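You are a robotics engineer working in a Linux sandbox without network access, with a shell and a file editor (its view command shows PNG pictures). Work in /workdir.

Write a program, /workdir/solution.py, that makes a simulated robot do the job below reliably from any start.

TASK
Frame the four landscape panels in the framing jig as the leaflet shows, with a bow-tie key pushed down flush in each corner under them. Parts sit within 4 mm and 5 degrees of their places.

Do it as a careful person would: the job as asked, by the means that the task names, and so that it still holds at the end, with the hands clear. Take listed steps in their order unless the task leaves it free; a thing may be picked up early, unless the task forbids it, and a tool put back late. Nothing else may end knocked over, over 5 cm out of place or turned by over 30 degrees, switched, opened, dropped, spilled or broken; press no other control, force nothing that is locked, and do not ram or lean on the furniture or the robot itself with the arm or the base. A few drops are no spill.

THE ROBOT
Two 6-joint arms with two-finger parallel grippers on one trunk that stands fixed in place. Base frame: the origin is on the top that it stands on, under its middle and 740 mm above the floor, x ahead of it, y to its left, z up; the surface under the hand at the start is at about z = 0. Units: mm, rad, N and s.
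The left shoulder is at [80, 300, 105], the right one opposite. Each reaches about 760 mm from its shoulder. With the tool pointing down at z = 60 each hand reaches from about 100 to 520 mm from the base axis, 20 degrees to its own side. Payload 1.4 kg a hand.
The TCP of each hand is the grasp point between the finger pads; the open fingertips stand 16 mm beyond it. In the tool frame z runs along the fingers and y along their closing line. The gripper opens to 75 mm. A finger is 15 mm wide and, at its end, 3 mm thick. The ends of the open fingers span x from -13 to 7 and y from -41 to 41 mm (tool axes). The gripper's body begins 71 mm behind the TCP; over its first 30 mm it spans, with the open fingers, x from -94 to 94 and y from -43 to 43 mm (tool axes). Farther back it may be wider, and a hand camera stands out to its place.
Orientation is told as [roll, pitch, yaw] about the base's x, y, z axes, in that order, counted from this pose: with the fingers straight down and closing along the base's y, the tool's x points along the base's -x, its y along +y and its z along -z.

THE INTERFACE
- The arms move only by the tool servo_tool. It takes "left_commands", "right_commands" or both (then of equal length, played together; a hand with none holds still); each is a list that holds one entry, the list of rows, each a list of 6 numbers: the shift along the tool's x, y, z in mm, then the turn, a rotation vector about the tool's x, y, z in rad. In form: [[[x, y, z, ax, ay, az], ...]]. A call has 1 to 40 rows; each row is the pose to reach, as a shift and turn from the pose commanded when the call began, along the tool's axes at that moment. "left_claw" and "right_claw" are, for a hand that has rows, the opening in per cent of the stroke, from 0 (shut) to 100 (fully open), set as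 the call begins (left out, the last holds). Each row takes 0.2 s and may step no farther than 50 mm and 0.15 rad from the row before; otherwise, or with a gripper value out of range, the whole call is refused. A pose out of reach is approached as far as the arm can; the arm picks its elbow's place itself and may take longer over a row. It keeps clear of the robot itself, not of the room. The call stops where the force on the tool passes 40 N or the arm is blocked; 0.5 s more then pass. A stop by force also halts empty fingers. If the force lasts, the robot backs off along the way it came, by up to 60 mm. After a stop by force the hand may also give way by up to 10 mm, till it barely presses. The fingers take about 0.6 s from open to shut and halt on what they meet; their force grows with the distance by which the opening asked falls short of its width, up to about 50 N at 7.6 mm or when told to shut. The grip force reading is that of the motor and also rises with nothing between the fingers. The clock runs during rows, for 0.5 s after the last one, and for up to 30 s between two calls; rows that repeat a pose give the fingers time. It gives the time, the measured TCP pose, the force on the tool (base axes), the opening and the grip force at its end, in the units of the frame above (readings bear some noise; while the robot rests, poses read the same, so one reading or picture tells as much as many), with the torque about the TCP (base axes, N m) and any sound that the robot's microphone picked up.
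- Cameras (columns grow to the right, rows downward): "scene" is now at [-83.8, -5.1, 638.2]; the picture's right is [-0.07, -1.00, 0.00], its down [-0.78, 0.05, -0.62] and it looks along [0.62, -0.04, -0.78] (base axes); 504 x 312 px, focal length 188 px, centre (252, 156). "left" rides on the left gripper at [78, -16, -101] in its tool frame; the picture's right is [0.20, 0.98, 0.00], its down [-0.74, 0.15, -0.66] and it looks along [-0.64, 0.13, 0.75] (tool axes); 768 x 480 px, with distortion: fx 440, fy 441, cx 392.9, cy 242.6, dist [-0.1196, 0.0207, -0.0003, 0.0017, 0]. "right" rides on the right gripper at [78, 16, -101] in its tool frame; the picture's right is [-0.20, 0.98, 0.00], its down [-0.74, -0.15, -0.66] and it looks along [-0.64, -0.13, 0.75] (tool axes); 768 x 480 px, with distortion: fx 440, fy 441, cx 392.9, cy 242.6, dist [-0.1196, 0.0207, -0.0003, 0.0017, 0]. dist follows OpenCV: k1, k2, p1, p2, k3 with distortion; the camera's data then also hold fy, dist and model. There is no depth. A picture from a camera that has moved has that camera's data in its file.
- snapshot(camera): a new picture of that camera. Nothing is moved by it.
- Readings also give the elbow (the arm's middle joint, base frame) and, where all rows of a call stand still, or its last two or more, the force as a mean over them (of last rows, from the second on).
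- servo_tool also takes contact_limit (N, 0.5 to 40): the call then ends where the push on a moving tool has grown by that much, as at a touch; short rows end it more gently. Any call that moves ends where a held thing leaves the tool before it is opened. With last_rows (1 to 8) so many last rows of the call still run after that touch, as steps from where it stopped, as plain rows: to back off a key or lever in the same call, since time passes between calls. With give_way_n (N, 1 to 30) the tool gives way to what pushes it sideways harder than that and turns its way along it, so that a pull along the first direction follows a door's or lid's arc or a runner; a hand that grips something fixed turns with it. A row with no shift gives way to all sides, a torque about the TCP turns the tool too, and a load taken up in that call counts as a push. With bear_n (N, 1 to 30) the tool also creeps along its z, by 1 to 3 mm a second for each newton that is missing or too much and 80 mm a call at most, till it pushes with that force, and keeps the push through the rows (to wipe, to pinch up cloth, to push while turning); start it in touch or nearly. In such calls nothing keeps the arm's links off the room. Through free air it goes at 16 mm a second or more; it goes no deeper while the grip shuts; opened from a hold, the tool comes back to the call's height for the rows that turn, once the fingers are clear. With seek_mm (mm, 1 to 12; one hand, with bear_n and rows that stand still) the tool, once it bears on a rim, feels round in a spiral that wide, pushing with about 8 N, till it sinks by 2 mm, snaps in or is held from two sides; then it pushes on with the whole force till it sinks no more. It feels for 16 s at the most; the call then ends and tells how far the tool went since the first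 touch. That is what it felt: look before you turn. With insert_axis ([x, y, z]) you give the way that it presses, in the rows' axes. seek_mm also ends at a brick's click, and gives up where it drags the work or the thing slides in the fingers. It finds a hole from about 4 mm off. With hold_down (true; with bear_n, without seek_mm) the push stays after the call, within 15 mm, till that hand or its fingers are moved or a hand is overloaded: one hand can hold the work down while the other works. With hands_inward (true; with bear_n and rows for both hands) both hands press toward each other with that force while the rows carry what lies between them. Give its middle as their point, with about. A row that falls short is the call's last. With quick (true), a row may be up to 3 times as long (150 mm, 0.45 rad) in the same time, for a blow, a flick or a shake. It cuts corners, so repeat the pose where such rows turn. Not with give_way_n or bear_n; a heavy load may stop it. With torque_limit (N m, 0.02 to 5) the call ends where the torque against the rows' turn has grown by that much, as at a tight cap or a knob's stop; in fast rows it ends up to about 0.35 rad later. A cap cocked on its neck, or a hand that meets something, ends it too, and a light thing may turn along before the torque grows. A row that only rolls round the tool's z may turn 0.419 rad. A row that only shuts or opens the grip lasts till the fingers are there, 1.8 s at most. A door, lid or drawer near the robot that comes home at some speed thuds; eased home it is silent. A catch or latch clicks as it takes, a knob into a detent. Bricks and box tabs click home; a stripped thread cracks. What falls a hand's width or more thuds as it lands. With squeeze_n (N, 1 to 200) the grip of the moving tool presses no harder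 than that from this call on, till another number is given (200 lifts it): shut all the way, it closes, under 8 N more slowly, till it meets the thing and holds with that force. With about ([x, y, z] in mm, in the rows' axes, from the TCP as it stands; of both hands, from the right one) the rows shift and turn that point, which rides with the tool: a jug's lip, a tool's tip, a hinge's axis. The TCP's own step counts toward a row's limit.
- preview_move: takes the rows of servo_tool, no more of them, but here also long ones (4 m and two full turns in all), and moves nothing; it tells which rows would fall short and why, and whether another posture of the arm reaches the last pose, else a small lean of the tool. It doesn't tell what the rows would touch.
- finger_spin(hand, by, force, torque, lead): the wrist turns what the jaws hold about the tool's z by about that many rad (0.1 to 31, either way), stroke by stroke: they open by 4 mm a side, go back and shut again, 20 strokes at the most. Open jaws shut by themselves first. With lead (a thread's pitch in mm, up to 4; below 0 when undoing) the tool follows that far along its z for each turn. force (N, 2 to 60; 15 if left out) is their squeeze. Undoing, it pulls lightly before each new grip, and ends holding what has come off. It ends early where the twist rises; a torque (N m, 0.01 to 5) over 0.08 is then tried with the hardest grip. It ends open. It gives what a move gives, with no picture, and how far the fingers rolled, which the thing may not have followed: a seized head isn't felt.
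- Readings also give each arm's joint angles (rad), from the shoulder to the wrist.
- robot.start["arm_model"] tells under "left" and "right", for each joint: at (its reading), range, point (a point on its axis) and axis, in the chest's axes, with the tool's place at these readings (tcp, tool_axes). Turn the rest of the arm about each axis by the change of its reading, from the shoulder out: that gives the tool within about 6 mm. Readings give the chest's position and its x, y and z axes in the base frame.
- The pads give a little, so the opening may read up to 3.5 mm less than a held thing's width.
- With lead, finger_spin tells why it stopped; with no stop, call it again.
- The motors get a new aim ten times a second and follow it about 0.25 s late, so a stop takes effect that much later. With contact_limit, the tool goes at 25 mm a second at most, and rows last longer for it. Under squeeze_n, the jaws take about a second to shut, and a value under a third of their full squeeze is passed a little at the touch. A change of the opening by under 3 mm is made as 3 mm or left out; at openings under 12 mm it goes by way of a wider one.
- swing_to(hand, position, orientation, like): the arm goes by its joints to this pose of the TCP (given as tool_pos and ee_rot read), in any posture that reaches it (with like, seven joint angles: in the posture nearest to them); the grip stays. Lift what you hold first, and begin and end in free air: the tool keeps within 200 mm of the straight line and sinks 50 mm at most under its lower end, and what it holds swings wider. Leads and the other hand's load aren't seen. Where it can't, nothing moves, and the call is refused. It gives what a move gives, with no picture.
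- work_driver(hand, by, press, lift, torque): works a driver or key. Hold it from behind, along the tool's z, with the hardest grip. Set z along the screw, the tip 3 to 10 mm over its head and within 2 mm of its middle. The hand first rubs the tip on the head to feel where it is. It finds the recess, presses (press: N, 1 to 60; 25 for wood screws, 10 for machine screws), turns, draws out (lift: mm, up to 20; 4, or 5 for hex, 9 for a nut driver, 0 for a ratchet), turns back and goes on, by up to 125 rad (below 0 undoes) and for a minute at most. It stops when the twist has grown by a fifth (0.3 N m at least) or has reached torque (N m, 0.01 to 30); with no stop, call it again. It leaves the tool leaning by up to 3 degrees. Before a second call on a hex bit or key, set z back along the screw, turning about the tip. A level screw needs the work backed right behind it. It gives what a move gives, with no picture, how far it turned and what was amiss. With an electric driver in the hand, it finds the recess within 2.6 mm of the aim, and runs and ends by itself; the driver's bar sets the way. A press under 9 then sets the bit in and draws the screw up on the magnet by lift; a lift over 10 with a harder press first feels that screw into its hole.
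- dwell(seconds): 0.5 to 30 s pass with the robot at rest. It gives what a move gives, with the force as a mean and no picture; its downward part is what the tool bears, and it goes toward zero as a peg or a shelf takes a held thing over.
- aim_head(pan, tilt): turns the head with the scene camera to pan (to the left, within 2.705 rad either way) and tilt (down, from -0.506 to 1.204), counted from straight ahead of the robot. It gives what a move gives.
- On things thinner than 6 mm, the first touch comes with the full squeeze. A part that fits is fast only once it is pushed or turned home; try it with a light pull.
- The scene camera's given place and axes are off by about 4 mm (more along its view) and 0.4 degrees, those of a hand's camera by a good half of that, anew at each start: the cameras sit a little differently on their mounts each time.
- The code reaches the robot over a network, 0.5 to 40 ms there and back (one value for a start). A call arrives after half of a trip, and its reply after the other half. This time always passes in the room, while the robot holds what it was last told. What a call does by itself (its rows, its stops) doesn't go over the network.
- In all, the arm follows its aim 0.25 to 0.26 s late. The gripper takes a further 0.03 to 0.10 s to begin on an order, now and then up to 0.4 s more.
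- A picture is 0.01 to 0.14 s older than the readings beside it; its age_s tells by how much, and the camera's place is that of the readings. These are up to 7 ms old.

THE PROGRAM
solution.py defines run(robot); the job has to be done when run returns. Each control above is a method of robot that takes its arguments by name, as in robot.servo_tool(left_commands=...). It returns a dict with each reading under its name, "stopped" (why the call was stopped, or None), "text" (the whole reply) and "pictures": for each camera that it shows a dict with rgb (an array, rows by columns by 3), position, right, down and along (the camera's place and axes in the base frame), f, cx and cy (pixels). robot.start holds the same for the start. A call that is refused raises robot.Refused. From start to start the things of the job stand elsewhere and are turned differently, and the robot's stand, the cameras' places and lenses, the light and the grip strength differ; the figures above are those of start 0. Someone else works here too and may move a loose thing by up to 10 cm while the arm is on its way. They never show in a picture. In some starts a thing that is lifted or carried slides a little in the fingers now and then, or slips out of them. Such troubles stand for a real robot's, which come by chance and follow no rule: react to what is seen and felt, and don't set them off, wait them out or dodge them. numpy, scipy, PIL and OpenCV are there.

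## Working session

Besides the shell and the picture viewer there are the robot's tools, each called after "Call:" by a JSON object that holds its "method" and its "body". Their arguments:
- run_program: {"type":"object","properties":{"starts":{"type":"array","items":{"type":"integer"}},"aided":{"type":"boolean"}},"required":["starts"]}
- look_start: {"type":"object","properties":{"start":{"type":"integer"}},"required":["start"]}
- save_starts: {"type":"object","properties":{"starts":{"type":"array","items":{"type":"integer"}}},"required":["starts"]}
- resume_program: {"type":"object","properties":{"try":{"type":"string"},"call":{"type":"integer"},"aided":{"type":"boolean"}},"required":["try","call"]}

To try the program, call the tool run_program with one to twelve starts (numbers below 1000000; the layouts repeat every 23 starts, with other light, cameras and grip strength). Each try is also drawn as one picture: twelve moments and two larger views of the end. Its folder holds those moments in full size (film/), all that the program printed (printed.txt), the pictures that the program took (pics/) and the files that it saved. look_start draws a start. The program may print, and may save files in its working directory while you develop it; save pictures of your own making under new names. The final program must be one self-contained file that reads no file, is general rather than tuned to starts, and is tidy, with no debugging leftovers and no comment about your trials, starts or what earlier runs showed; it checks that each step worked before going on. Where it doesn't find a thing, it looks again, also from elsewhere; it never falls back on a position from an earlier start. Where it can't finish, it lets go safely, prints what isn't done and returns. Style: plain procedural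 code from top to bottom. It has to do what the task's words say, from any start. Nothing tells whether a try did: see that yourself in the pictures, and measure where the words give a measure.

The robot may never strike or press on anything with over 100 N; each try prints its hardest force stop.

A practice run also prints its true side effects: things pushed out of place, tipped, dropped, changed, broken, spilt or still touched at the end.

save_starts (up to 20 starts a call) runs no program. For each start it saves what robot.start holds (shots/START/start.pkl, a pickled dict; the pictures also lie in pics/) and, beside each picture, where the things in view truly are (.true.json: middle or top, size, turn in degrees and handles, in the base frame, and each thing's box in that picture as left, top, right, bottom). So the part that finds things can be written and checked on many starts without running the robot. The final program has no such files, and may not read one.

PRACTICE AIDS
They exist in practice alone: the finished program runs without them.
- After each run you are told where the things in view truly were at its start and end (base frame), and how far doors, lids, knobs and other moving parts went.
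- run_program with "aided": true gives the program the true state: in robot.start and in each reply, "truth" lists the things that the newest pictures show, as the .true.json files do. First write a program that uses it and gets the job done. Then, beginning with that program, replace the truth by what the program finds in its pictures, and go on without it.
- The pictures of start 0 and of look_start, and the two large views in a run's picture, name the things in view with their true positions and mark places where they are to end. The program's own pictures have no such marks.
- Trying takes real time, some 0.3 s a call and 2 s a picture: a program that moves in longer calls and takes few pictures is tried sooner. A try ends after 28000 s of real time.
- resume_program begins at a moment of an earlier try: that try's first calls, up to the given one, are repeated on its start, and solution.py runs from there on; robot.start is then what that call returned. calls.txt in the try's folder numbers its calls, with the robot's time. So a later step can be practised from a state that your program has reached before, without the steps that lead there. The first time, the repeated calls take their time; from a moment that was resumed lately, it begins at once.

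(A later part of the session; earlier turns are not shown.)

```bash
cd /workdir && cat src/s2_vis.py src/s3_world.py
```

```text
# ---------------------------------------------------------------- pictures

def project(view, points):
    """Pixels and depths of base-frame points."""
    local = (points - view['pose'][:3, 3].astype(points.dtype)) @ view['pose'][:3, :3].astype(points.dtype)
    depth = np.maximum(local[..., 2], 1)
    x, y = local[..., 0] / depth, local[..., 1] / depth
    k1, k2, p1, p2, _ = view['dist']
    r2 = np.minimum(x * x + y * y, 3)
    gain = 1 + r2 * (k1 + r2 * k2)
    x, y = x * gain + 2 * p1 * x * y + p2 * (r2 + 2 * x * x), y * gain + 2 * p2 * x * y + p1 * (r2 + 2 * y * y)
    return np.stack([view['fx'] * x + view['cx'], view['fy'] * y + view['cy']], -1), depth


def cell_of(view, pixels):
    """Flat pixel indices; whatever lies outside lands on the border, which is never open."""
    rows, columns = view['open'].shape
    pixels = (pixels + 0.5).astype(np.int32)
    return np.clip(pixels[..., 1], 0, rows - 1) * columns + np.clip(pixels[..., 0], 0, columns - 1)


def in_sight(view, points):
    return view['open'].ravel()[cell_of(view, project(view, points)[0])]


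def sample(image, pixels):
    rows, columns = image.shape[:2]
    x, y = np.clip(pixels[..., 0], 0, columns - 1.01), np.clip(pixels[..., 1], 0, rows - 1.01)
    index = y.astype(int) * columns + x.astype(int)
    a, b = (x % 1)[..., None].astype(np.float32), (y % 1)[..., None].astype(np.float32)
    flat = image.reshape(rows * columns, -1)
    top = flat[index] * (1 - a) + flat[index + 1] * a
    return top + (flat[index + columns] * (1 - a) + flat[index + columns + 1] * a - top) * b


def white_of(rgb):
    """The colour of the table, which is the brightest grey thing that fills much of a picture."""
    pixels = rgb[::4, ::4].reshape(-1, 3).astype(float)
    grey = pixels[np.ptp(np.log(pixels + 8), axis=1) < 0.3]
    return np.median(grey[grey.sum(1) >= np.percentile(grey.sum(1), 65)], axis=0)


def tone_of(rgb):
    logs = np.log(np.asarray(rgb, np.float32) + 10)
    return logs[..., 0] - logs[..., 1], logs[..., 2] - logs[..., 1], logs[..., 1]


def make_view(picture, camera_pose, white):
    image = ndimage.gaussian_filter(picture['rgb'].astype(np.float32), (0.6, 0.6, 0))
    opened = np.zeros(image.shape[:2], bool)
    opened[3:-3, 3:-3] = True
    return dict(image=image, tone=tone_of(image * (200 / white)), open=opened, maps={}, pose=camera_pose,
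                fx=float(picture['f']), fy=float(picture.get('fy', picture['f'])), cx=float(picture['cx']),
                cy=float(picture['cy']), dist=[float(k) for k in picture.get('dist', [0] * 5)])


def given_pose(picture):
    left, _, right = np.linalg.svd(np.array([picture['right'], picture['down'], picture['along']]).T)
    return pose(picture['position'], left @ right)


def cover(view, solids, margin):
    """Closes the parts of the picture that show these convex solids."""
    mask = Image.new('L', view['open'].shape[::-1])
    for solid in solids:
        pixels, depth = project(view, solid)
        if depth.min() > 15:
            outline = [tuple(p) for p in pixels[ConvexHull(pixels, qhull_options='QJ').vertices].tolist()]
            ImageDraw.Draw(mask).polygon(outline, fill=1)
    view['open'] = view['open'] & (ndimage.maximum_filter(np.array(mask), 2 * margin + 1) == 0)


def likeness(view, colour):
    """For every pixel, from 0 to 1, how much it looks like this colour in some light."""
    if colour not in view['maps']:
        red, blue, light = (seen - wanted for seen, wanted in zip(view['tone'], tone_of(colour)))
        hue = np.array(tone_of(colour)[:2])
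        strength = np.linalg.norm(hue)
        a, b = hue / strength if strength > 0 else (1, 0)
        if colour == KEY_COLOUR:
            light = np.maximum(light, 0) * 0.8
        misfit = (((red * a + blue * b) / (0.11 + 0.3 * strength)) ** 2
                  + ((blue * a - red * b) / (0.11 + 0.04 * strength)) ** 2 + (light / 0.6) ** 2)
        view['maps'][colour] = np.exp(-misfit / 2).ravel().astype(np.float32)
    return view['maps'][colour]


def colour_match(view, shape, frame, shifts, screens=None):
    """For each shift, how well the colours fit the shape there, and how much of it is in sight."""
    eye, count = view['pose'][:3, 3], len(shape['inside'])
    points = apply(frame, np.r_[shape['inside'], shape['around']])
    keep = np.r_[np.ones(count, bool), ~hidden(placed_planes(shape, frame), eye, 2 * points[count:] - eye, -1)]
    if screens is not None:
        keep &= ~hidden(screens, eye, points)
    cells = cell_of(view, project(view, (points[keep] + shifts[:, None]).astype(np.float32))[0])
    tints = np.r_[shape['inside_tint'], shape['around_tint']][keep]
    alike = np.zeros(cells.shape, np.float32)
    for i, colour in enumerate(shape['colours']):
        alike[:, tints == i] = likeness(view, colour)[cells[:, tints == i]]
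    seen, inner = view['open'].ravel()[cells], keep[:count].sum()
    means = [(alike[:, part] * seen[:, part]).sum(1) / (seen[:, part].sum(1) + 6) for part in (slice(inner), slice(inner, None))]
    return means[0] - 0.8 * means[1], seen[:, :inner].sum(1) / count


def grid(span, step):
    ticks = np.arange(-round(span / step), round(span / step) + 1) * step
    return np.array([(x, y, 0) for x in ticks for y in ticks], float)


def scan(view, shape, frame, span, swing, screens=None):
    """The pose within this span and swing about the vertical at which the colours fit best, and that fit."""
    size = np.ptp(shape['corners'], axis=0).max()
    for step, pull in ((span / 6, 0.04), (span / 18, 0.01)):
        shifts, found = grid(span, step), []
        turns = int(np.ceil(swing / min(0.3, 3.5 * step / size)))
        for yaw in np.linspace(-swing, swing, 2 * turns + 1):
            turned = moved(frame, twist=UP * yaw)
            match, share = colour_match(view, shape, turned, shifts, screens)
            merit = match * np.sqrt(np.minimum(share + 0.3, 1)) - pull * ((shifts ** 2).sum(1) / span ** 2 + (yaw / (swing + 0.1)) ** 2)
            best = merit.argmax()
            found.append((merit[best], match[best], moved(turned, shifts[best])))
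        _, match, frame = max(found, key=lambda entry: entry[0])
        span, swing = step, swing / max(turns, 1)
    return frame, match


def edge_points(view, edges, screens, spacing=4.0):
    """Points on the visible stretches of these base-frame edges, a few pixels apart, with their directions."""
    ends, depth = project(view, edges)
    lengths = np.linalg.norm(edges[:, 1] - edges[:, 0], axis=1)
    extent = np.where(depth.min(1) > 30, np.linalg.norm(ends[:, 1] - ends[:, 0], axis=1), 600)
    counts = np.minimum((extent - 3) / spacing, 6 + extent / (2.5 * spacing)).clip(0, 70).astype(int)
    index = np.repeat(np.arange(len(edges)), counts)
    share = (np.arange(len(index)) - np.repeat(np.cumsum(counts) - counts, counts) + 1) / (counts[index] + 1)
    span = edges[index, 1] - edges[index, 0]
    points, directions = edges[index, 0] + span * share[:, None], span / lengths[index, None]
    keep = in_sight(view, points) & (project(view, points)[1] > 30)
    keep[keep] = ~hidden(screens, view['pose'][:3, 3], points[keep])
    return points[keep], directions[keep]


def edge_frames(view, points, directions):
    """For points on edges: their pixels, the directions along and across, and the pixels moved across per mm."""
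    pixels = project(view, points)[0]
    slopes = np.stack([(project(view, points + 0.1 * axis)[0] - pixels) / 0.1 for axis in np.eye(3)], -1)
    along = np.einsum('nij,nj->ni', slopes, directions)
    along /= np.linalg.norm(along, axis=1, keepdims=True) + 1e-9
    across = along[:, ::-1] * [-1, 1]
    return pixels, along, across, np.einsum('ni,nij->nj', across, slopes)


def edge_offsets(view, points, directions, reach):
    """How far across each model edge the picture's edge lies, how clear it is, and the pixels per mm of motion."""
    pixels, along, across, slopes = edge_frames(view, points, directions)
    steps = np.arange(-reach - 1.4, reach + 1.41, 0.7)
    line = pixels[:, None] + steps[:, None] * across[:, None]
    profile = sum(sample(view['image'], line + side * along[:, None]) for side in (-1.5, 0, 1.5)) / 3
    slope = np.linalg.norm(profile[:, 2:] - profile[:, :-2], axis=2)
    clear = slope[:, 1:-1] * 8 / np.sqrt(profile[:, 2:-2].mean(2) + 10)
    peaks = (slope[:, 1:-1] >= slope[:, :-2]) & (slope[:, 1:-1] > slope[:, 2:]) & view['open'].ravel()[cell_of(view, line[:, 2:-2])]
    merit = peaks * (np.minimum(clear, 14) + 0.05 * clear) * np.exp(-(steps[2:-2] / reach) ** 2)
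    row, best = np.arange(len(points)), merit.argmax(1)
    before, peak, after = (slope[row, best + i] for i in range(3))
    offsets = steps[best + 2] + 0.35 * np.clip((before - after) / np.minimum(before - 2 * peak + after, -1e-6), -1, 1)
    return offsets, peaks[row, best] * np.clip((clear[row, best] - 2) / 7, 0, 1), slopes


def stack_planes(groups):
    most = max(group.shape[1] for group in groups)
    return np.concatenate([group[:, np.arange(most) % group.shape[1]] for group in groups])


def screens_for(thing, others):
    """The solids that can hide a thing. Loose parts are taken a little larger, so that touching edges are left out."""
    groups = [placed_planes(other['shape'], other['pose']) - [0, 0, 0, 0 if other['kind'] in SUPPORTS else 1.7]
              for other in others if other is not thing and other['kind'] != 'board']
    return stack_planes(groups + [np.array([[[0, 0, 0, 1.0]]])])


def visible_edges(view, thing, others):
    screens = stack_planes([placed_planes(thing['shape'], thing['pose']), screens_for(thing, others)])
    return edge_points(view, apply(thing['pose'], thing['shape']['edges']), screens)


def fit_edges(view, things, priors, covariance, others=(), reaches=(7, 5, 4, 3, 2, 2)):
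    """Moves the camera and the things, as far as the covariance about their priors allows, until the edges agree."""
    stiffness = np.linalg.inv(covariance + 1e-10 * np.eye(len(covariance)))
    for count, reach in enumerate(reaches):
        if count % 3 == 0:
            local = []
            for thing in things:
                points, directions = visible_edges(view, thing, others)
                local.append((apply(inverse(thing['pose']), points), directions @ thing['pose'][:3, :3]))
            owner = np.concatenate([np.full(len(points), i) for i, (points, _) in enumerate(local)])
        frames = [view['pose']] + [thing['pose'] for thing in things]
        points = np.vstack([apply(frame, own[0]) for frame, own in zip(frames[1:], local)])
        directions = np.vstack([own[1] @ frame[:3, :3].T for frame, own in zip(frames[1:], local)])
        offsets, clear, slopes = edge_offsets(view, points, directions, reach)
        design = np.zeros((len(points), len(frames), 6))
        for i, frame in enumerate(frames):
            mine = owner == i - 1 if i else slice(None)
            design[mine, i] = np.c_[slopes[mine], np.cross(points[mine] - frame[:3, 3], slopes[mine])] * (1 if i else -1)
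        design = design.reshape(len(points), len(covariance))
        pull = stiffness @ np.concatenate([change(frame, prior) for frame, prior in zip(frames, priors)])
        misses = offsets
        for _ in range(4):
            weights = clear / (1 + (misses / (0.25 * reach)) ** 2) ** 1.5
            information = (design.T * weights) @ design + stiffness
            step = np.linalg.solve(information, (design.T * weights) @ offsets + pull)
            misses = offsets - design @ step
        frames = [moved(frame, own[:3], own[3:]) for frame, own in zip(frames, step.reshape(-1, 6))]
        view['pose'] = frames[0]
        for thing, frame in zip(things, frames[1:]):
            thing['pose'] = frame
    for i, thing in enumerate(things):
        agree, own = (clear * (abs(misses) < 1))[owner == i], slopes[owner == i]
        bearing = abs(own @ thing['pose'][:3, :2]) / (np.linalg.norm(own, axis=1, keepdims=True) + 1e-9)
        thing['support'], thing['agreement'] = agree.sum(), agree.sum() / (len(agree) + 5)
        thing['weakest'] = ((agree @ bearing + 2) / (bearing.sum(0) + 3)).min()
    return np.linalg.inv(information)


def slip_of(view, thing, others, span):
    """The shift along the thing's own x and y at which it fits the picture clearly better; mostly there is none."""
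    points, directions = visible_edges(view, thing, others)
    _, along, across, slopes = edge_frames(view, points, directions)
    steps, slip = np.arange(-span, span + 0.1, 0.6), np.zeros(3)
    for axis in thing['pose'][:3, :2].T:
        bearing = abs(slopes @ axis) / (np.linalg.norm(slopes, axis=1) + 1e-9)
        keep, shifts = bearing > 0.2, steps[:, None] * axis + slip
        pixels = project(view, points[keep] + shifts[:, None])[0]
        sides = [sample(view['image'], pixels + side * way[keep]) for way in (across, along) for side in (1, -1)]
        contrast = np.linalg.norm(sides[0] - sides[1], axis=2) - np.linalg.norm(sides[2] - sides[3], axis=2)
        clear = np.clip((contrast * 6 / np.sqrt(sides[0].mean(2) + 10) - 2) / 9, 0, 1)
        weights = bearing[keep] * view['open'].ravel()[cell_of(view, pixels)]
        merit = (clear * weights).sum(1) / (weights.sum(1) + 6) - 0.03 * (steps / span) ** 2
        merit += colour_match(view, thing['shape'], thing['pose'], shifts, screens_for(thing, others))[0]
        if merit.max() > merit[abs(steps) < 1].max() + 0.08:
            slip = shifts[merit.argmax()]
    return slip


def fit_alone(view, thing, give, others=(), reaches=(7, 5, 4, 3, 2, 2)):
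    """Fits one thing with the camera held still."""
    fit_edges(dict(view), [thing], [view['pose'], thing['pose']], np.diag(np.r_[np.zeros(6), give] ** 2), others, reaches)


# ---------------------------------------------------------------- what is known about the arms and the parts

ARMS, THINGS, STATE = {}, [], {}
ARM_DOUBT = np.array([0.015, 0.02, 0.02, 0.025, 0.025, 0.06, 3, 3, 2])
PLAY = np.array([1.2, 1.2, 1.0, 0.005, 0.005, 0.004])
WORK_AREA = (20, 530, -720, 520)


class Trouble(Exception):
    """A step did not go as planned."""


def camera_mount(hand):
    side = SIDE[hand]
    axes = [[0.2028 * side, -0.7385, -0.6430], [0.9792, 0.1530 * side, 0.1332 * side], [0, -0.6566, 0.7542]]
    return pose([78.3, -16 * side, -100.3], Rotation.from_matrix(axes).as_matrix())


def read_pose(reply, hand):
    return pose(reply[hand + '_tool_pos'], Rotation.from_euler('xyz', reply[hand + '_ee_rot']).as_matrix() @ DOWNWARD)


def note_reading(reply):
    for hand, arm in ARMS.items():
        if hand + '_tool_pos' in reply:
            joints = joints_for(hand, read_pose(reply, hand))
            arm['joints'] = np.delete(reply[hand + '_joint angles'], 2) if joints is None else joints
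            arm['width'], arm['squeeze'] = reply[hand + '_grip_width'], reply[hand + '_finger_force']


def begin(robot):
    """Each arm has nine errors to be learnt: six joint offsets and a shift of its base."""
    THINGS.clear()
    STATE.update(covariance=np.diag(np.r_[ARM_DOUBT, ARM_DOUBT] ** 2), white={})
    for i, hand in enumerate(SIDE):
        ARMS[hand] = dict(slot=np.arange(9) + 9 * i, errors=np.zeros(9), local=np.eye(4), mount=camera_mount(hand),
                          command=read_pose(robot.start, hand), lag=np.zeros(6), held=None, parked=False)
    note_reading(robot.start)


def tool_of(hand):
    """Where the tool truly is: the reading, the learnt errors and what the last picture showed beyond them."""
    arm = ARMS[hand]
    return arm['local'] @ moved(forward(hand, arm['joints'] + arm['errors'][:6]), arm['errors'][6:])


def motor_joints(hand, tool):
    """The readings at which the tool is truly at this pose."""
    arm = ARMS[hand]
    joints = joints_for(hand, moved(inverse(arm['local']) @ tool, -arm['errors'][6:]))
    if joints is None:
        raise Trouble('a pose is out of reach')
    return joints - arm['errors'][:6]


def add_thing(kind, frame, doubt):
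    size = len(STATE['covariance'])
    STATE['covariance'] = np.pad(STATE['covariance'], (0, 6))
    THINGS.append(dict(kind=kind, shape=SHAPES[kind], slot=np.arange(6) + size, placed=False))
    put(THINGS[-1], frame, doubt)
    return THINGS[-1]


def put(thing, frame, doubt):
    """Believes the thing to be at this pose, this surely, whatever was believed before."""
    slot, covariance = thing['slot'], STATE['covariance']
    covariance[slot], covariance[:, slot] = 0, 0
    covariance[slot, slot] = np.square(doubt)
    thing['pose'] = frame


def loosen(thing, doubt):
    STATE['covariance'][thing['slot'], thing['slot']] += np.square(doubt)


def forget(thing):
    THINGS[:] = [other for other in THINGS if other is not thing]


def resting(*kinds):
    held = [arm['held'] for arm in ARMS.values()]
    return [thing for thing in THINGS if (not kinds or thing['kind'] in kinds) and all(thing is not other for other in held)]


def solids_of(thing):
    return [apply(thing['pose'], solid) for solid in thing['shape']['solids']]


def middle_of(thing):
    corners = thing['shape']['corners']
    return apply(thing['pose'], (corners.min(0) + corners.max(0)) / 2)


def floor_at(points):
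    """The height of the table, a board or the jig's plate under each point."""
    heights = np.zeros(len(points))
    for thing in resting(*SUPPORTS):
        top = thing['shape']['solids'][0].max(0)
        heights[(abs(apply(inverse(thing['pose']), points)[:, :2]) < top[:2]).all(1)] = top[2]
    return heights


def robot_solids(own=None):
    """Rough blocks around the post and the arms; of a camera's own arm only the base."""
    def link(a, b, radius):
        ball = radius * scatter(box(1, 1, -1, 1), 40)
        ball *= radius / np.linalg.norm(ball, axis=1, keepdims=True)
        return [np.r_[ball + a + (b - a) * i / 4, ball + a + (b - a) * (i + 1) / 4] for i in range(4)]
    solids = link(np.array([0.0, 0, 10]), np.array([-10.0, 0, 60]), 60) + link(np.array([-10.0, 0, 60]), np.array([-110.0, 0, 330]), 42)
    for hand, arm in ARMS.items():
        tool, points, _ = chain(hand, arm['joints'])
        solids += [box(46, 110, 0, 12) + arm_base(hand)] + link(points[0], points[1], 54)
        if hand != own:
            neck = apply(tool, [0, 0, -90])
            solids += link(points[1], points[2], 36) + link(points[2], points[3], 48) + link(points[3], points[4], 45)
            solids += link(points[4], neck, 45) + link(apply(tool, [-70, 0, -90]), apply(tool, [85, 0, -105]), 45)
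            solids += [apply(tool, solid) for solid in finger_solids(arm['width'])]
    return solids


def white_for(camera, picture):
    """The camera's colour cast is taken once, from a picture that shows much of the table."""
    return STATE['white'].setdefault(camera, white_of(picture['rgb']))


def scene_view(picture):
    view = make_view(picture, given_pose(picture), white_of(picture['rgb']))
    cover(view, robot_solids(), 1)
    return view


def calibrate_mount(robot, hand):
    """Finds where the camera sits on the hand from the outline of the open fingers."""
    picture = robot.snapshot(camera=hand)['pictures'][hand]
    solids = finger_solids(ARMS[hand]['width'])
    edges = [(piece[i], piece[i + 4]) for piece in solids[:2] + solids[3:5] for i in (1, 3)]
    edges += [(piece[0], piece[i]) for piece in solids[::3] for i in (1, 3)]
    fingers = dict(shape=dict(planes=planes_of(solids), edges=np.array(edges)), pose=np.eye(4))
    view = make_view(picture, camera_mount(hand), white_for(hand, picture))
    view['open'][385:] = False
    dark = STATE['white'][hand].mean() * 0.42
    outline = dict(view, image=view['image'].max(2, keepdims=True).clip(dark, 1.4 * dark))
    doubt = np.diag(np.r_[4, 4, 4, 0.004, 0.004, 0.004, np.zeros(6)] ** 2)
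    fit_edges(outline, [fingers], [camera_mount(hand), np.eye(4)], doubt, reaches=(30, 22, 15, 10, 6, 4))
    view['pose'] = outline['pose']
    fit_edges(view, [fingers], [camera_mount(hand), np.eye(4)], doubt, reaches=(4, 3, 2, 2))
    ARMS[hand]['mount'] = view['pose']
    return fingers['agreement'] > 0.6


def hand_view(robot, hand):
    """A new picture with the robot masked out. A held part is measured in the hand, then masked too."""
    arm = ARMS[hand]
    picture = robot.snapshot(camera=hand)['pictures'][hand]
    view = make_view(picture, arm['mount'], white_for(hand, picture))
    view['open'][400:] = False
    cover(view, finger_solids(arm['width']), 3)
    if arm['held'] is not None:
        measure_grip(view, arm['held'])
        cover(view, [apply(arm['held']['grip'], solid) for solid in arm['held']['shape']['solids']], 3)
    view['pose'] = tool_of(hand) @ arm['mount']
    cover(view, robot_solids(hand), 3)
    return view


def measure_grip(view, thing):
    """Updates the pose of a held part in the tool frame. It can only slide and swing between the pads."""
    best = None
    for slide, sink in ((0, 0), (3, 0), (-3, 0), (0, 3), (-3, 4), (3, 4)):
        trial = dict(thing, pose=moved(thing['grip'], [slide, 0, sink]))
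        fit_edges(dict(view), [trial], [view['pose'], thing['grip']],
                  np.diag(np.r_[np.zeros(6), 1.0, 0.5, 1.0, 0.02, 0.04, 0.015] ** 2))
        if best is None or trial['support'] > 1.15 * best['support']:
            best = trial
        if best['agreement'] > 0.7:
            break
    thing['agreement'] = best['agreement']
    if best['agreement'] > 0.35:
        thing['grip'] = best['pose']


def match_of(view, thing):
    match, share = colour_match(view, thing['shape'], thing['pose'], np.zeros((1, 3)), screens_for(thing, resting()))
    return match[0], share[0]


def update(view, hand, wanted=()):
    """Fits the camera and all things in sight to one picture and folds the result into the beliefs."""
    arm, things = ARMS[hand], resting()
    tool, points, axes = chain(hand, arm['joints'] + arm['errors'][:6])
    expected = moved(tool, arm['errors'][6:]) @ arm['mount']
    for thing in things:
        thing['seen'] = False
        loosen(thing, np.array([1, 1, 0.1, 0.001, 0.001, 0.008]) * (0.03 if thing['kind'] == 'jig' else 0.4))
    before = {id(thing): thing['pose'] for thing in things}
    camera_rows = np.zeros((6, len(STATE['covariance'])))
    camera_rows[:, arm['slot']] = np.c_[np.c_[np.cross(axes, expected[:3, 3] - points), axes].T, np.eye(6, 3)]
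    sighted = [thing for thing in things if match_of(view, thing)[1] > 0.12
               and (np.linalg.norm(middle_of(thing) - view['pose'][:3, 3]) < 420 or thing['kind'] in SUPPORTS)]
    for attempt in range(5):
        if not sighted:
            return
        rows = np.vstack([camera_rows] + [np.eye(camera_rows.shape[1])[thing['slot']] for thing in sighted])
        prior = rows @ STATE['covariance'] @ rows.T
        prior[:6, :6] += np.diag(PLAY ** 2)
        if attempt == 0:
            for i, thing in enumerate(sighted):
                line_up(view, thing, prior[np.ix_(*[np.r_[:6, 6 * i + 6:6 * i + 12]] * 2)], any(thing is other for other in wanted))
        priors = [expected] + [before[id(thing)] for thing in sighted]
        posterior = fit_edges(view, sighted, priors, prior, things)
        slips = [slip_of(view, thing, things, 9 if thing['kind'] == 'key' else 24) if attempt < 2 and thing['weakest'] < 0.8
                 else np.zeros(3) for thing in sighted]
        for thing, slip in zip(sighted, slips):
            thing['pose'] = moved(thing['pose'], slip)
            loosen(thing, np.r_[slip, 0, 0, np.linalg.norm(slip) / 300] * (0.3 if thing['kind'] == 'jig' else 1))
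        if np.any(slips):
            continue
        poor = [thing for thing in sighted if min(thing['agreement'], thing['weakest']) < 0.55 or match_of(view, thing)[0] < 0.12]
        if not poor:
            break
        for thing in sighted if attempt == 4 else poor:
            thing['pose'] = before[id(thing)]
        sighted = [thing for thing in sighted if all(thing is not other for other in poor)]
    else:
        return
    frames = [view['pose']] + [thing['pose'] for thing in sighted]
    gain = STATE['covariance'] @ rows.T @ np.linalg.inv(prior + 1e-10 * np.eye(len(prior)))
    step = gain @ np.concatenate([change(a, b) for a, b in zip(priors, frames)])
    STATE['covariance'] -= gain @ (prior - posterior) @ gain.T
    for thing in things:
        thing['pose'] = moved(before[id(thing)], step[thing['slot'][:3]], step[thing['slot'][3:]])
    for other in ARMS.values():
        other['errors'] += step[other['slot']]
    for thing in sighted:
        thing['seen'] = True
    arm['local'] = np.eye(4)
    arm['local'] = view['pose'] @ inverse(tool_of(hand) @ arm['mount'])


def line_up(view, thing, covariance, wanted):
    """Shifts a thing onto its colours in the picture, unless its place there is known well enough already."""
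    lever = thing['pose'][:3, 3] - view['pose'][:3, 3]
    relative = np.c_[-np.eye(6), np.eye(6)]
    relative[:3, 3:6] = np.cross(np.eye(3), lever)
    doubt = np.sqrt(np.diag(relative @ covariance @ relative.T))
    if wanted or doubt[:2].max() > 3:
        span, swing = np.clip(2.5 * doubt[:2].max(), 6, 24), np.clip(2.5 * doubt[5], 0.03, 0.4)
        thing['pose'] = scan(view, thing['shape'], thing['pose'], span, swing, screens_for(thing, resting()))[0]


def look(robot, hand, *wanted):
    view = hand_view(robot, hand)
    update(view, hand, wanted)
    return view
```

```bash
cd /workdir && cat src/s4_move.py src/s5_plan.py
```

```text
# ---------------------------------------------------------------- motion

STICTION = np.radians([0.35, 0.7, 0.55, 0.45, 0.45, 0.4])
STIFFNESS = np.array([80e3, 80e3, 80e3, 10e3, 10e3, 10e3])
TREMBLE = np.radians([0.3, 0.8, -0.7, 0.4, 0.45, 0.4])
SHAKE = np.outer([1.8, -1.65, 1.5, -1.4, 1.3, -1.15, 1.0, -0.9, 0.8, 0], TREMBLE)
CLEAR_HEIGHT = 68.0
KEEP_OUT = planes_of([prism([(52 * np.cos(a), 52 * np.sin(a)) for a in np.arange(8) * np.pi / 4], 0, 700)]
                     + [box(55, 55, 0, 150) + arm_base(hand) for hand in SIDE]
                     + [box(40, 105, 0, 10) + arm_base(hand) for hand in SIDE])
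LEAFLET_ZONE = planes_of([np.array([(x + z / 4, y, z) for x in (505, 700) for y in (-540, 0) for z in (0, 300)])])


def lose(hand):
    part, ARMS[hand]['held'] = ARMS[hand]['held'], None
    STATE['lost_at'] = tool_of(hand)[:3, 3]
    forget(part)
    raise Trouble('the %s part has slipped out of the hand' % part['kind'])


def play(robot, hand, rows, width=None, **options):
    """Sends rows of joint angles, split wherever a step would be too long."""
    arm, poses = ARMS[hand], []
    last = joints_for(hand, arm['command'])
    last = arm['joints'] if last is None else last
    for row in rows:
        for count in range(1, 40):
            steps = [forward(hand, last + (row - last) * (i + 1) / count) for i in range(count)]
            sizes = abs(np.array([np.linalg.norm(change(a, b).reshape(2, 3), axis=1)
                                  for a, b in zip((poses[-1:] or [arm['command']]) + steps, steps)]))
            if (sizes < [46, 0.14]).all():
                break
        poses, last = poses + steps, row
    if width is not None:
        options[hand + '_claw'] = float(np.clip(width / 0.75, 0, 100))
    for first in range(0, len(poses), 40):
        steps = [inverse(arm['command']) @ step for step in poses[first:first + 40]]
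        reply = robot.servo_tool(**{hand + '_commands': [[np.r_[step[:3, 3], turn_of(step)].tolist() for step in steps]]}, **options)
        note_reading(reply)
        arm['command'] = poses[first:first + 40][-1]
        if reply['stopped']:
            arm['command'] = read_pose(reply, hand)
            if 'left the tool' in reply['stopped'] and arm['held'] is not None:
                lose(hand)
            raise Trouble('the %s arm was stopped: %s' % (hand, reply['stopped']))
    return reply


def glide(robot, hand, poses, width=None):
    """Follows the poses, leading each joint by its friction so that it arrives."""
    arm = ARMS[hand]
    joints = np.array([arm['joints']] + [motor_joints(hand, tool) for tool in poses])
    lead = STICTION * np.tanh(np.diff(joints, axis=0) / np.radians(0.08))
    return play(robot, hand, joints[1:] + lead + arm['lag'], width)


def straight(start, end, step=10.0):
    delta = change(start, end)
    count = int(max(np.linalg.norm(delta[:3]) / step, np.linalg.norm(delta[3:]) * 300 / step)) + 1
    return [moved(start, delta[:3] * i / count, delta[3:] * i / count) for i in range(1, count + 1)]


def slide(robot, hand, end, step=10.0, width=None):
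    return glide(robot, hand, straight(tool_of(hand), end, step), width)


def tips_of(tool):
    return apply(tool, [0, 0, FINGER_TIP])


def settle(robot, hand, tool, within=1.0, tries=3):
    """Shakes the joints out of their friction at a pose in free air, and learns how far they sag there."""
    arm, target = ARMS[hand], motor_joints(hand, tool)
    approach = [motor_joints(hand, step) + arm['lag'] for step in straight(tool_of(hand), tool, 15)[:-1]]
    for gain in (0.7, 0.5, 0.4, 0.4, 0.4)[:tries]:
        play(robot, hand, approach + list(target + arm['lag'] + SHAKE))
        approach = []
        arm['lag'] = np.clip(arm['lag'] + gain * (target - arm['joints']), -0.05, 0.05)
        if np.linalg.norm(tips_of(tool) - tips_of(tool_of(hand))) < within:
            break


def strain_for(hand, force):
    """How far the joints must be led for the fingertips to push with this force."""
    tool, points, axes = chain(hand, ARMS[hand]['joints'])
    return np.cross(axes, tips_of(tool) - points) @ force / STIFFNESS


def ease(robot, hand, poses, force=(0, 0, 0)):
    """Follows poses in touch with something, trembling so that neither the joints nor the parts stick."""
    lead = ARMS[hand]['lag'] + strain_for(hand, np.array(force, float))
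    rows = [motor_joints(hand, tool) + lead for tool in poses]
    trembling = [row + 1.35 * (-1) ** (len(rows) - i) * TREMBLE for i, row in enumerate(rows)]
    play(robot, hand, trembling + list(rows[-1] + SHAKE[4:]))


def set_fingers(robot, hand, width):
    """Opens or shuts the fingers without moving the arm."""
    for _ in range(2):
        reply = robot.servo_tool(**{hand + '_commands': [[[0.0] * 6] * 3], hand + '_claw': float(np.clip(width / 0.75, 0, 100))})
        note_reading(reply)
        if abs(ARMS[hand]['width'] - width) < 2 or ARMS[hand]['squeeze'] > 20:
            break


def raised(tool, height):
    return moved(tool, UP * height)


def hand_points(width):
    """Points all over the fingers and the underside of the gripper and its camera, in the tool frame."""
    z = np.array([FINGER_TIP, 12, 9, 6, 2, -2, -7, -13, -20, -30, -42, -55])[:, None]
    back = np.interp(-z, [-14, 12.7, 55], [-5.8, -29.4, -65.5])
    thick = np.interp(-z, [-14, 12.7, 55], [2.9, 7.6, 25])
    share = np.linspace(0, 1, 5)
    x = 6.3 + (back - 6.3) * share
    finger = [np.stack(np.broadcast_arrays(x, side * (width / 2 + y), z), -1).reshape(-1, 3)
              for side in (1, -1) for y in (0, thick + (3 - thick) * share)]
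    body = [(x, y, -71 if x < 40 else -84) for x in np.linspace(-94, 94, 11) for y in np.linspace(-43, 43, 5)]
    return np.vstack(finger + [body])


def load_points(kind, grip):
    edges = SHAPES[kind]['edges']
    return apply(grip, np.vstack([np.linspace(a, b, int(np.linalg.norm(b - a) / 20) + 2) for a, b in edges]))


def obstacles(*ignored):
    groups = [placed_planes(thing['shape'], thing['pose']) for thing in resting() if all(thing is not other for other in ignored)]
    return stack_planes(groups + [KEEP_OUT, np.array([[[0, 0, 1, 0.0]]])])


def clearance(planes, points):
    middle = points.mean(0)
    near = (planes[..., :3] @ middle + planes[..., 3]).max(1) < np.linalg.norm(points - middle, axis=1).max() + 30
    return gap_to(planes[near], points).min() if near.any() else 30.0


def hover_over(hand, tool, load=None):
    """The pose above this one at which the hand and its load clear everything, leaning out if the reach is short."""
    points = hand_points(40) if load is None else np.r_[hand_points(40), load]
    outward = tool[:3, 3] - arm_base(hand)
    axis = np.cross(outward, UP) / np.hypot(*outward[:2])
    for lean in (0, 0.1, 0.2, 0.3):
        leaning = moved(tool, twist=axis * lean, about=apply(tool, [0, 0, FINGER_TIP]))
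        hover = raised(leaning, max(CLEAR_HEIGHT - apply(leaning, points)[:, 2].min(), 0))
        if reserve(hand, hover) > 0.05:
            return hover
    return None


def sweep(hand, start, end, tuck, rise):
    """Poses around the arm's base from one pose to another, the wrist drawn in and lifted on the way."""
    ends = []
    for tool in (start, end):
        wrist = wrist_of(tool) - arm_base(hand)
        azimuth = np.arctan2(wrist[1], wrist[0])
        yaw = azimuth + wrap(yaw_of(tool[:3, :3] @ DOWNWARD) - azimuth)
        ends.append(np.r_[np.hypot(*wrist[:2]), azimuth, yaw, tool[2, 3], turn_of(turn(-UP * yaw) @ tool[:3, :3] @ DOWNWARD)])
    first, last = ends
    stops = [first, last]
    if tuck or rise:
        stops[1:1] = [np.r_[min(stop[0], tuck or 999), stop[1:3], stop[3] + rise, stop[4:]] for stop in ends]
    poses = []
    for a, b in zip(stops, stops[1:]):
        count = int(max(abs(b - a) / [40, 40 / (max(a[0], b[0]) + 70), 0.14, 40, 0.12, 0.12, 0.12])) + 1
        for radius, azimuth, yaw, z, *lean in np.linspace(a, b, count + 1)[1:] if abs(b - a).max() > 1e-6 else []:
            tool = pose(rotation=turn(UP * yaw) @ turn(lean) @ DOWNWARD)
            wrist = arm_base(hand) + [radius * np.cos(azimuth), radius * np.sin(azimuth), 0]
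            poses.append(pose(np.r_[(wrist - wrist_of(tool))[:2], z], tool[:3, :3]))
    return poses or [end]


def load_of(hand):
    held = ARMS[hand]['held']
    return None if held is None else load_points(held['kind'], held['grip'])


def rise(robot, hand):
    """Lifts the hand straight up until it and its load clear everything."""
    tool, load = tool_of(hand), load_of(hand)
    hover = hover_over(hand, tool, load)
    if hover is None:
        hover = next((step for step in (raised(tool, z) for z in (50, 35, 20, 10)) if reserve(hand, step) > 0), tool)
    if distance(tool, hover) > 8:
        slide(robot, hand, hover, 14)


def travel(robot, hand, goal, width=None):
    """Takes the hand to a pose above everything, by the first way that is free."""
    arm = ARMS[hand]
    for other in SIDE:
        if other != hand and not ARMS[other]['parked'] and goal[0, 3] > 100:
            park(robot, other)
    rise(robot, hand)
    arm['local'], arm['parked'] = np.eye(4), False
    load, planes, best = load_of(hand), stack_planes([obstacles(), LEAFLET_ZONE]), None
    points = hand_points(75)[::3] if load is None else np.r_[hand_points(40)[::3], load]
    for tuck, lift in ((0, 0), (0, 20), (330, 20), (270, 25), (220, 25), (270, 60), (200, 70)):
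        poses = sweep(hand, tool_of(hand), goal, tuck, lift)
        if min(reserve(hand, tool) for tool in poses) > 0.015:
            room = min([clearance(planes, apply(tool, points)) for tool in poses[1:-2]] + [18])
            if best is None or room > best[0] + 2:
                best = room, poses
            if room >= 18:
                break
    if best is None:
        raise Trouble('there is no way for the %s arm' % hand)
    glide(robot, hand, best[1], width)


def park(robot, hand):
    """Swings the arm out to its side, clear of the work and of the head camera's view."""
    azimuth = 1.8 * SIDE[hand]
    travel(robot, hand, tool_pose(arm_base(hand) + [330 * np.cos(azimuth), 330 * np.sin(azimuth), 135], azimuth), 75)
    ARMS[hand]['parked'] = True


def vantage(hand, point, farthest=340):
    """A tool pose from which the hand's camera looks down on a point, as steeply as the reach allows."""
    point, points = np.r_[point[:2], 10], hand_points(75)
    offset = point - arm_base(hand)
    for far, pitch in itertools.product(range(farthest, 150, -30), np.arange(0.7, -0.45, -0.1)):
        tool = tool_pose([0, 0, 0], np.arctan2(offset[1], offset[0]), pitch)
        camera = tool @ camera_mount(hand)
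        tool = moved(tool, point - apply(camera, [0, -0.1 * far, far]))
        if (reserve(hand, tool) > 0.07 and apply(tool, points)[:, 2].min() > CLEAR_HEIGHT - 8
                and (wrist_of(tool) - arm_base(hand))[:2] @ offset[:2] > 120 * np.hypot(*offset[:2])
                and clearance(np.r_[KEEP_OUT], apply(tool, points)) > 15):
            return tool
    return None

# ---------------------------------------------------------------- choosing grips

def grip_at(point, yaw, pitch):
    """The part's pose in the tool frame when the fingertips are at this point of it."""
    return inverse(tool_pose(point, yaw, pitch) @ pose([0, 0, -FINGER_TIP]))


def grips_for(kind):
    """The ways to hold a part that lies the right way up, each with its span between the pads and a cost."""
    options = []
    for flip, pitch in itertools.product((0, np.pi), (0.0, -0.15, -0.3, -0.45, -0.6)):
        cost = abs(pitch + 0.18) * 2
        if kind in RAIL_HALF:
            options += [dict(grip=grip_at([along, WALL / 2 - 24, RAIL_TOP - 12], flip, pitch), span=WALL, cost=cost + abs(along) / 25)
                        for along in (0, 18, -18, 36, -36)]
        elif kind == 'key':
            height = KEY_TOP - 7 + 6 * abs(np.sin(pitch))
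            options += [dict(grip=grip_at([0, aside, height], flip + np.pi / 2, pitch), span=24, cost=cost / 2 + abs(aside) / 5)
                        for aside in (0, 2.5, -2.5)]
        else:
            options += [dict(grip=grip_at([0, along, PANEL_TOP - 11], flip + np.pi / 2, pitch), span=50, cost=cost + abs(along) / 25)
                        for along in (0, 18, -18, 36, -36)]
    return options


def access(hand, kind, frame, option, planes, picking):
    """The cost of having the hand on a part at this pose and the opening that fits there, or None."""
    tool = frame @ inverse(option['grip'])
    margin = reserve(hand, tool)
    if margin < 0.1:
        return None
    hover = hover_over(hand, tool, option.setdefault('load', load_points(kind, option['grip'])))
    if hover is None:
        return None
    lean = np.linalg.norm(change(tool, hover)[3:])
    if lean > 0.05 and kind in RAIL_HALF:
        return None
    cost = 3 * lean + 8 * max(0.25 - min(margin, reserve(hand, hover)), 0)
    for spare in (18, 12, 7) if picking else (7,):
        points = apply(tool, hand_points(option['span'] + spare))
        room = min(clearance(planes, points), clearance(planes, points + 15 * UP))
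        if room > (2.0 if picking else -0.5):
            return cost + picking * (18 - spare) / 8 + 2 * (clearance(LEAFLET_ZONE, points) < 5), option['span'] + spare
    return None


def ways_at(part, frame, picking, among=None):
    """All hands and grips that can take the part from this pose, or leave it there."""
    planes, ways = obstacles(part), []
    for hand, option in among or itertools.product(SIDE, grips_for(part['kind'])):
        result = access(hand, part['kind'], frame, option, planes, picking)
        if result is not None and part['kind'] == 'key' and not picking and frame[2, 3] > PLATE_TOP + 5:
            entry = frame @ pose([0, 0, -KEY_RELEASE]) @ key_entry(KEY_TOP - 1, 1, KEY_LEAN)
            result = access(hand, 'key', entry, option, planes, False) and result
        if result is not None:
            ways.append(dict(hand=hand, option=option, cost=result[0] + option['cost'] / 2, opening=result[1]))
    return sorted(ways, key=lambda way: way['cost'])


def carry_between(part, ways, frame, picking):
    """The cheapest of these ways that also works at another pose."""
    best = None
    for way in ways:
        if best is None or way['cost'] < best['cost']:
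            for other in ways_at(part, frame, picking, [(way['hand'], way['option'])]):
                if best is None or way['cost'] + other['cost'] < best['cost']:
                    best = dict(way, cost=way['cost'] + other['cost'])
    return best


def free_places(part):
    """Poses on the table or a board at which the part would lie flat and apart, those between the arms first."""
    planes = stack_planes([placed_planes(thing['shape'], thing['pose']) for thing in resting()
                           if thing is not part and thing['kind'] != 'board'] + [KEEP_OUT, LEAFLET_ZONE])
    outline = load_points(part['kind'], np.eye(4))
    outline = outline[outline[:, 2] < 1]
    wider = np.vstack([outline + shift for shift in ((7, 7, 0), (7, -7, 0), (-7, 7, 0), (-7, -7, 0))])
    spots = [(x, y) for x in range(110, 420, 25) for y in range(-550, 400, 25)]
    for x, y in sorted(spots, key=lambda spot: max(np.hypot(*(spot - arm_base(hand)[:2])) for hand in SIDE)):
        for yaw in np.arange(0, np.pi if part['kind'] == 'key' else 2 * np.pi, np.pi / 8):
            floor = floor_at(apply(level(x, y, 0, yaw), wider))
            frame = level(x, y, floor[0], yaw)
            if np.ptp(floor) < 1 and clearance(planes, apply(frame, outline) + 3 * UP) > 14:
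                yield frame


def plan_direct(part, takes, goal):
    way = carry_between(part, takes, goal, False)
    return way and dict(way, part=part, goal=goal, final=True)


def plan_relay(part, goals):
    """A move to a free place from which a new grip, or the other hand, can take the part to a goal."""
    takes = ways_at(part, part['pose'], True)
    leaves = sorted([way for goal in goals for way in ways_at(part, goal, False)], key=lambda way: way['cost'])
    plans = []
    for frame in free_places(part) if takes and leaves else []:
        second = carry_between(part, leaves, frame, True)
        first = second and carry_between(part, takes, frame, False)
        if first:
            plans.append(dict(first, part=part, goal=frame, final=False, cost=first['cost'] + second['cost'] + 3))
        if len(plans) >= 25:
            break
    return min(plans, key=lambda plan: plan['cost'], default=None)


def plan_move(parts, goals):
    """The next move of the cheapest way to share these parts out among these goals."""
    table = [[plan_direct(part, takes, goal) for goal in goals] for part in parts for takes in [ways_at(part, part['pose'], True)]]
    shares = [[row[i] for row, i in zip(table, order)] for order in itertools.permutations(range(len(goals)), len(parts))]
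    best = min(shares, key=lambda share: sum(min(plan['cost'], 8) if plan else 8 for plan in share))
    plans = [plan for plan in best if plan]
    if not plans or min(plan['cost'] for plan in plans) > 6:
        plans += [plan for plan in (plan_relay(part, goals) for part in parts) if plan]
    return min(plans, key=lambda plan: plan['cost'], default=None)


# ---------------------------------------------------------------- where the parts belong

KEY_RELEASE, KEY_LEAN = 8.5, 0.2


def jig():
    return resting('jig')[0]


def places_for(kind):
    """Poses in the jig's frame. Rails lie out against their stops; a key has its corner toward its -y."""
    if kind in RAIL_HALF:
        out = (98 if kind == 'long' else 143) - 23
        yaws = (0, np.pi) if kind == 'long' else (np.pi / 2, -np.pi / 2)
        return [level(0, 0, PLATE_TOP, yaw) @ pose([0, -out, 0]) for yaw in yaws]
    if kind == 'key':
        inset = NOTCH_AT / 2 ** 0.5 - 0.5
        return [level(sx * (143 - inset), sy * (98 - inset), PLATE_TOP + LEDGE_TOP - KEY_TOP, np.arctan2(sx, -sy))
                for sx, sy in itertools.product((1, -1), repeat=2)]
    far = 0 if np.cos(yaw_of(jig()['pose']) + np.pi / 2 - 0.5) > 0 else np.pi
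    return [level(0, 0, 0, far) @ level((PANEL_ORDER.index(kind) - 1.5) * PANEL_PITCH, 0, PLATE_TOP + LEDGE_TOP)]


def key_entry(height, inward, lean):
    """A key's pose over its seat, leaning on the lower edge of its outer side."""
    return pose([0, inward - 7, height], turn([lean, 0, 0])) @ pose([0, 7, 0])


def offset_of(frame, place):
    """The shift and twist of a pose from a place in the jig, in the axes of that place."""
    return change(np.eye(4), inverse(jig()['pose'] @ place) @ frame)
```

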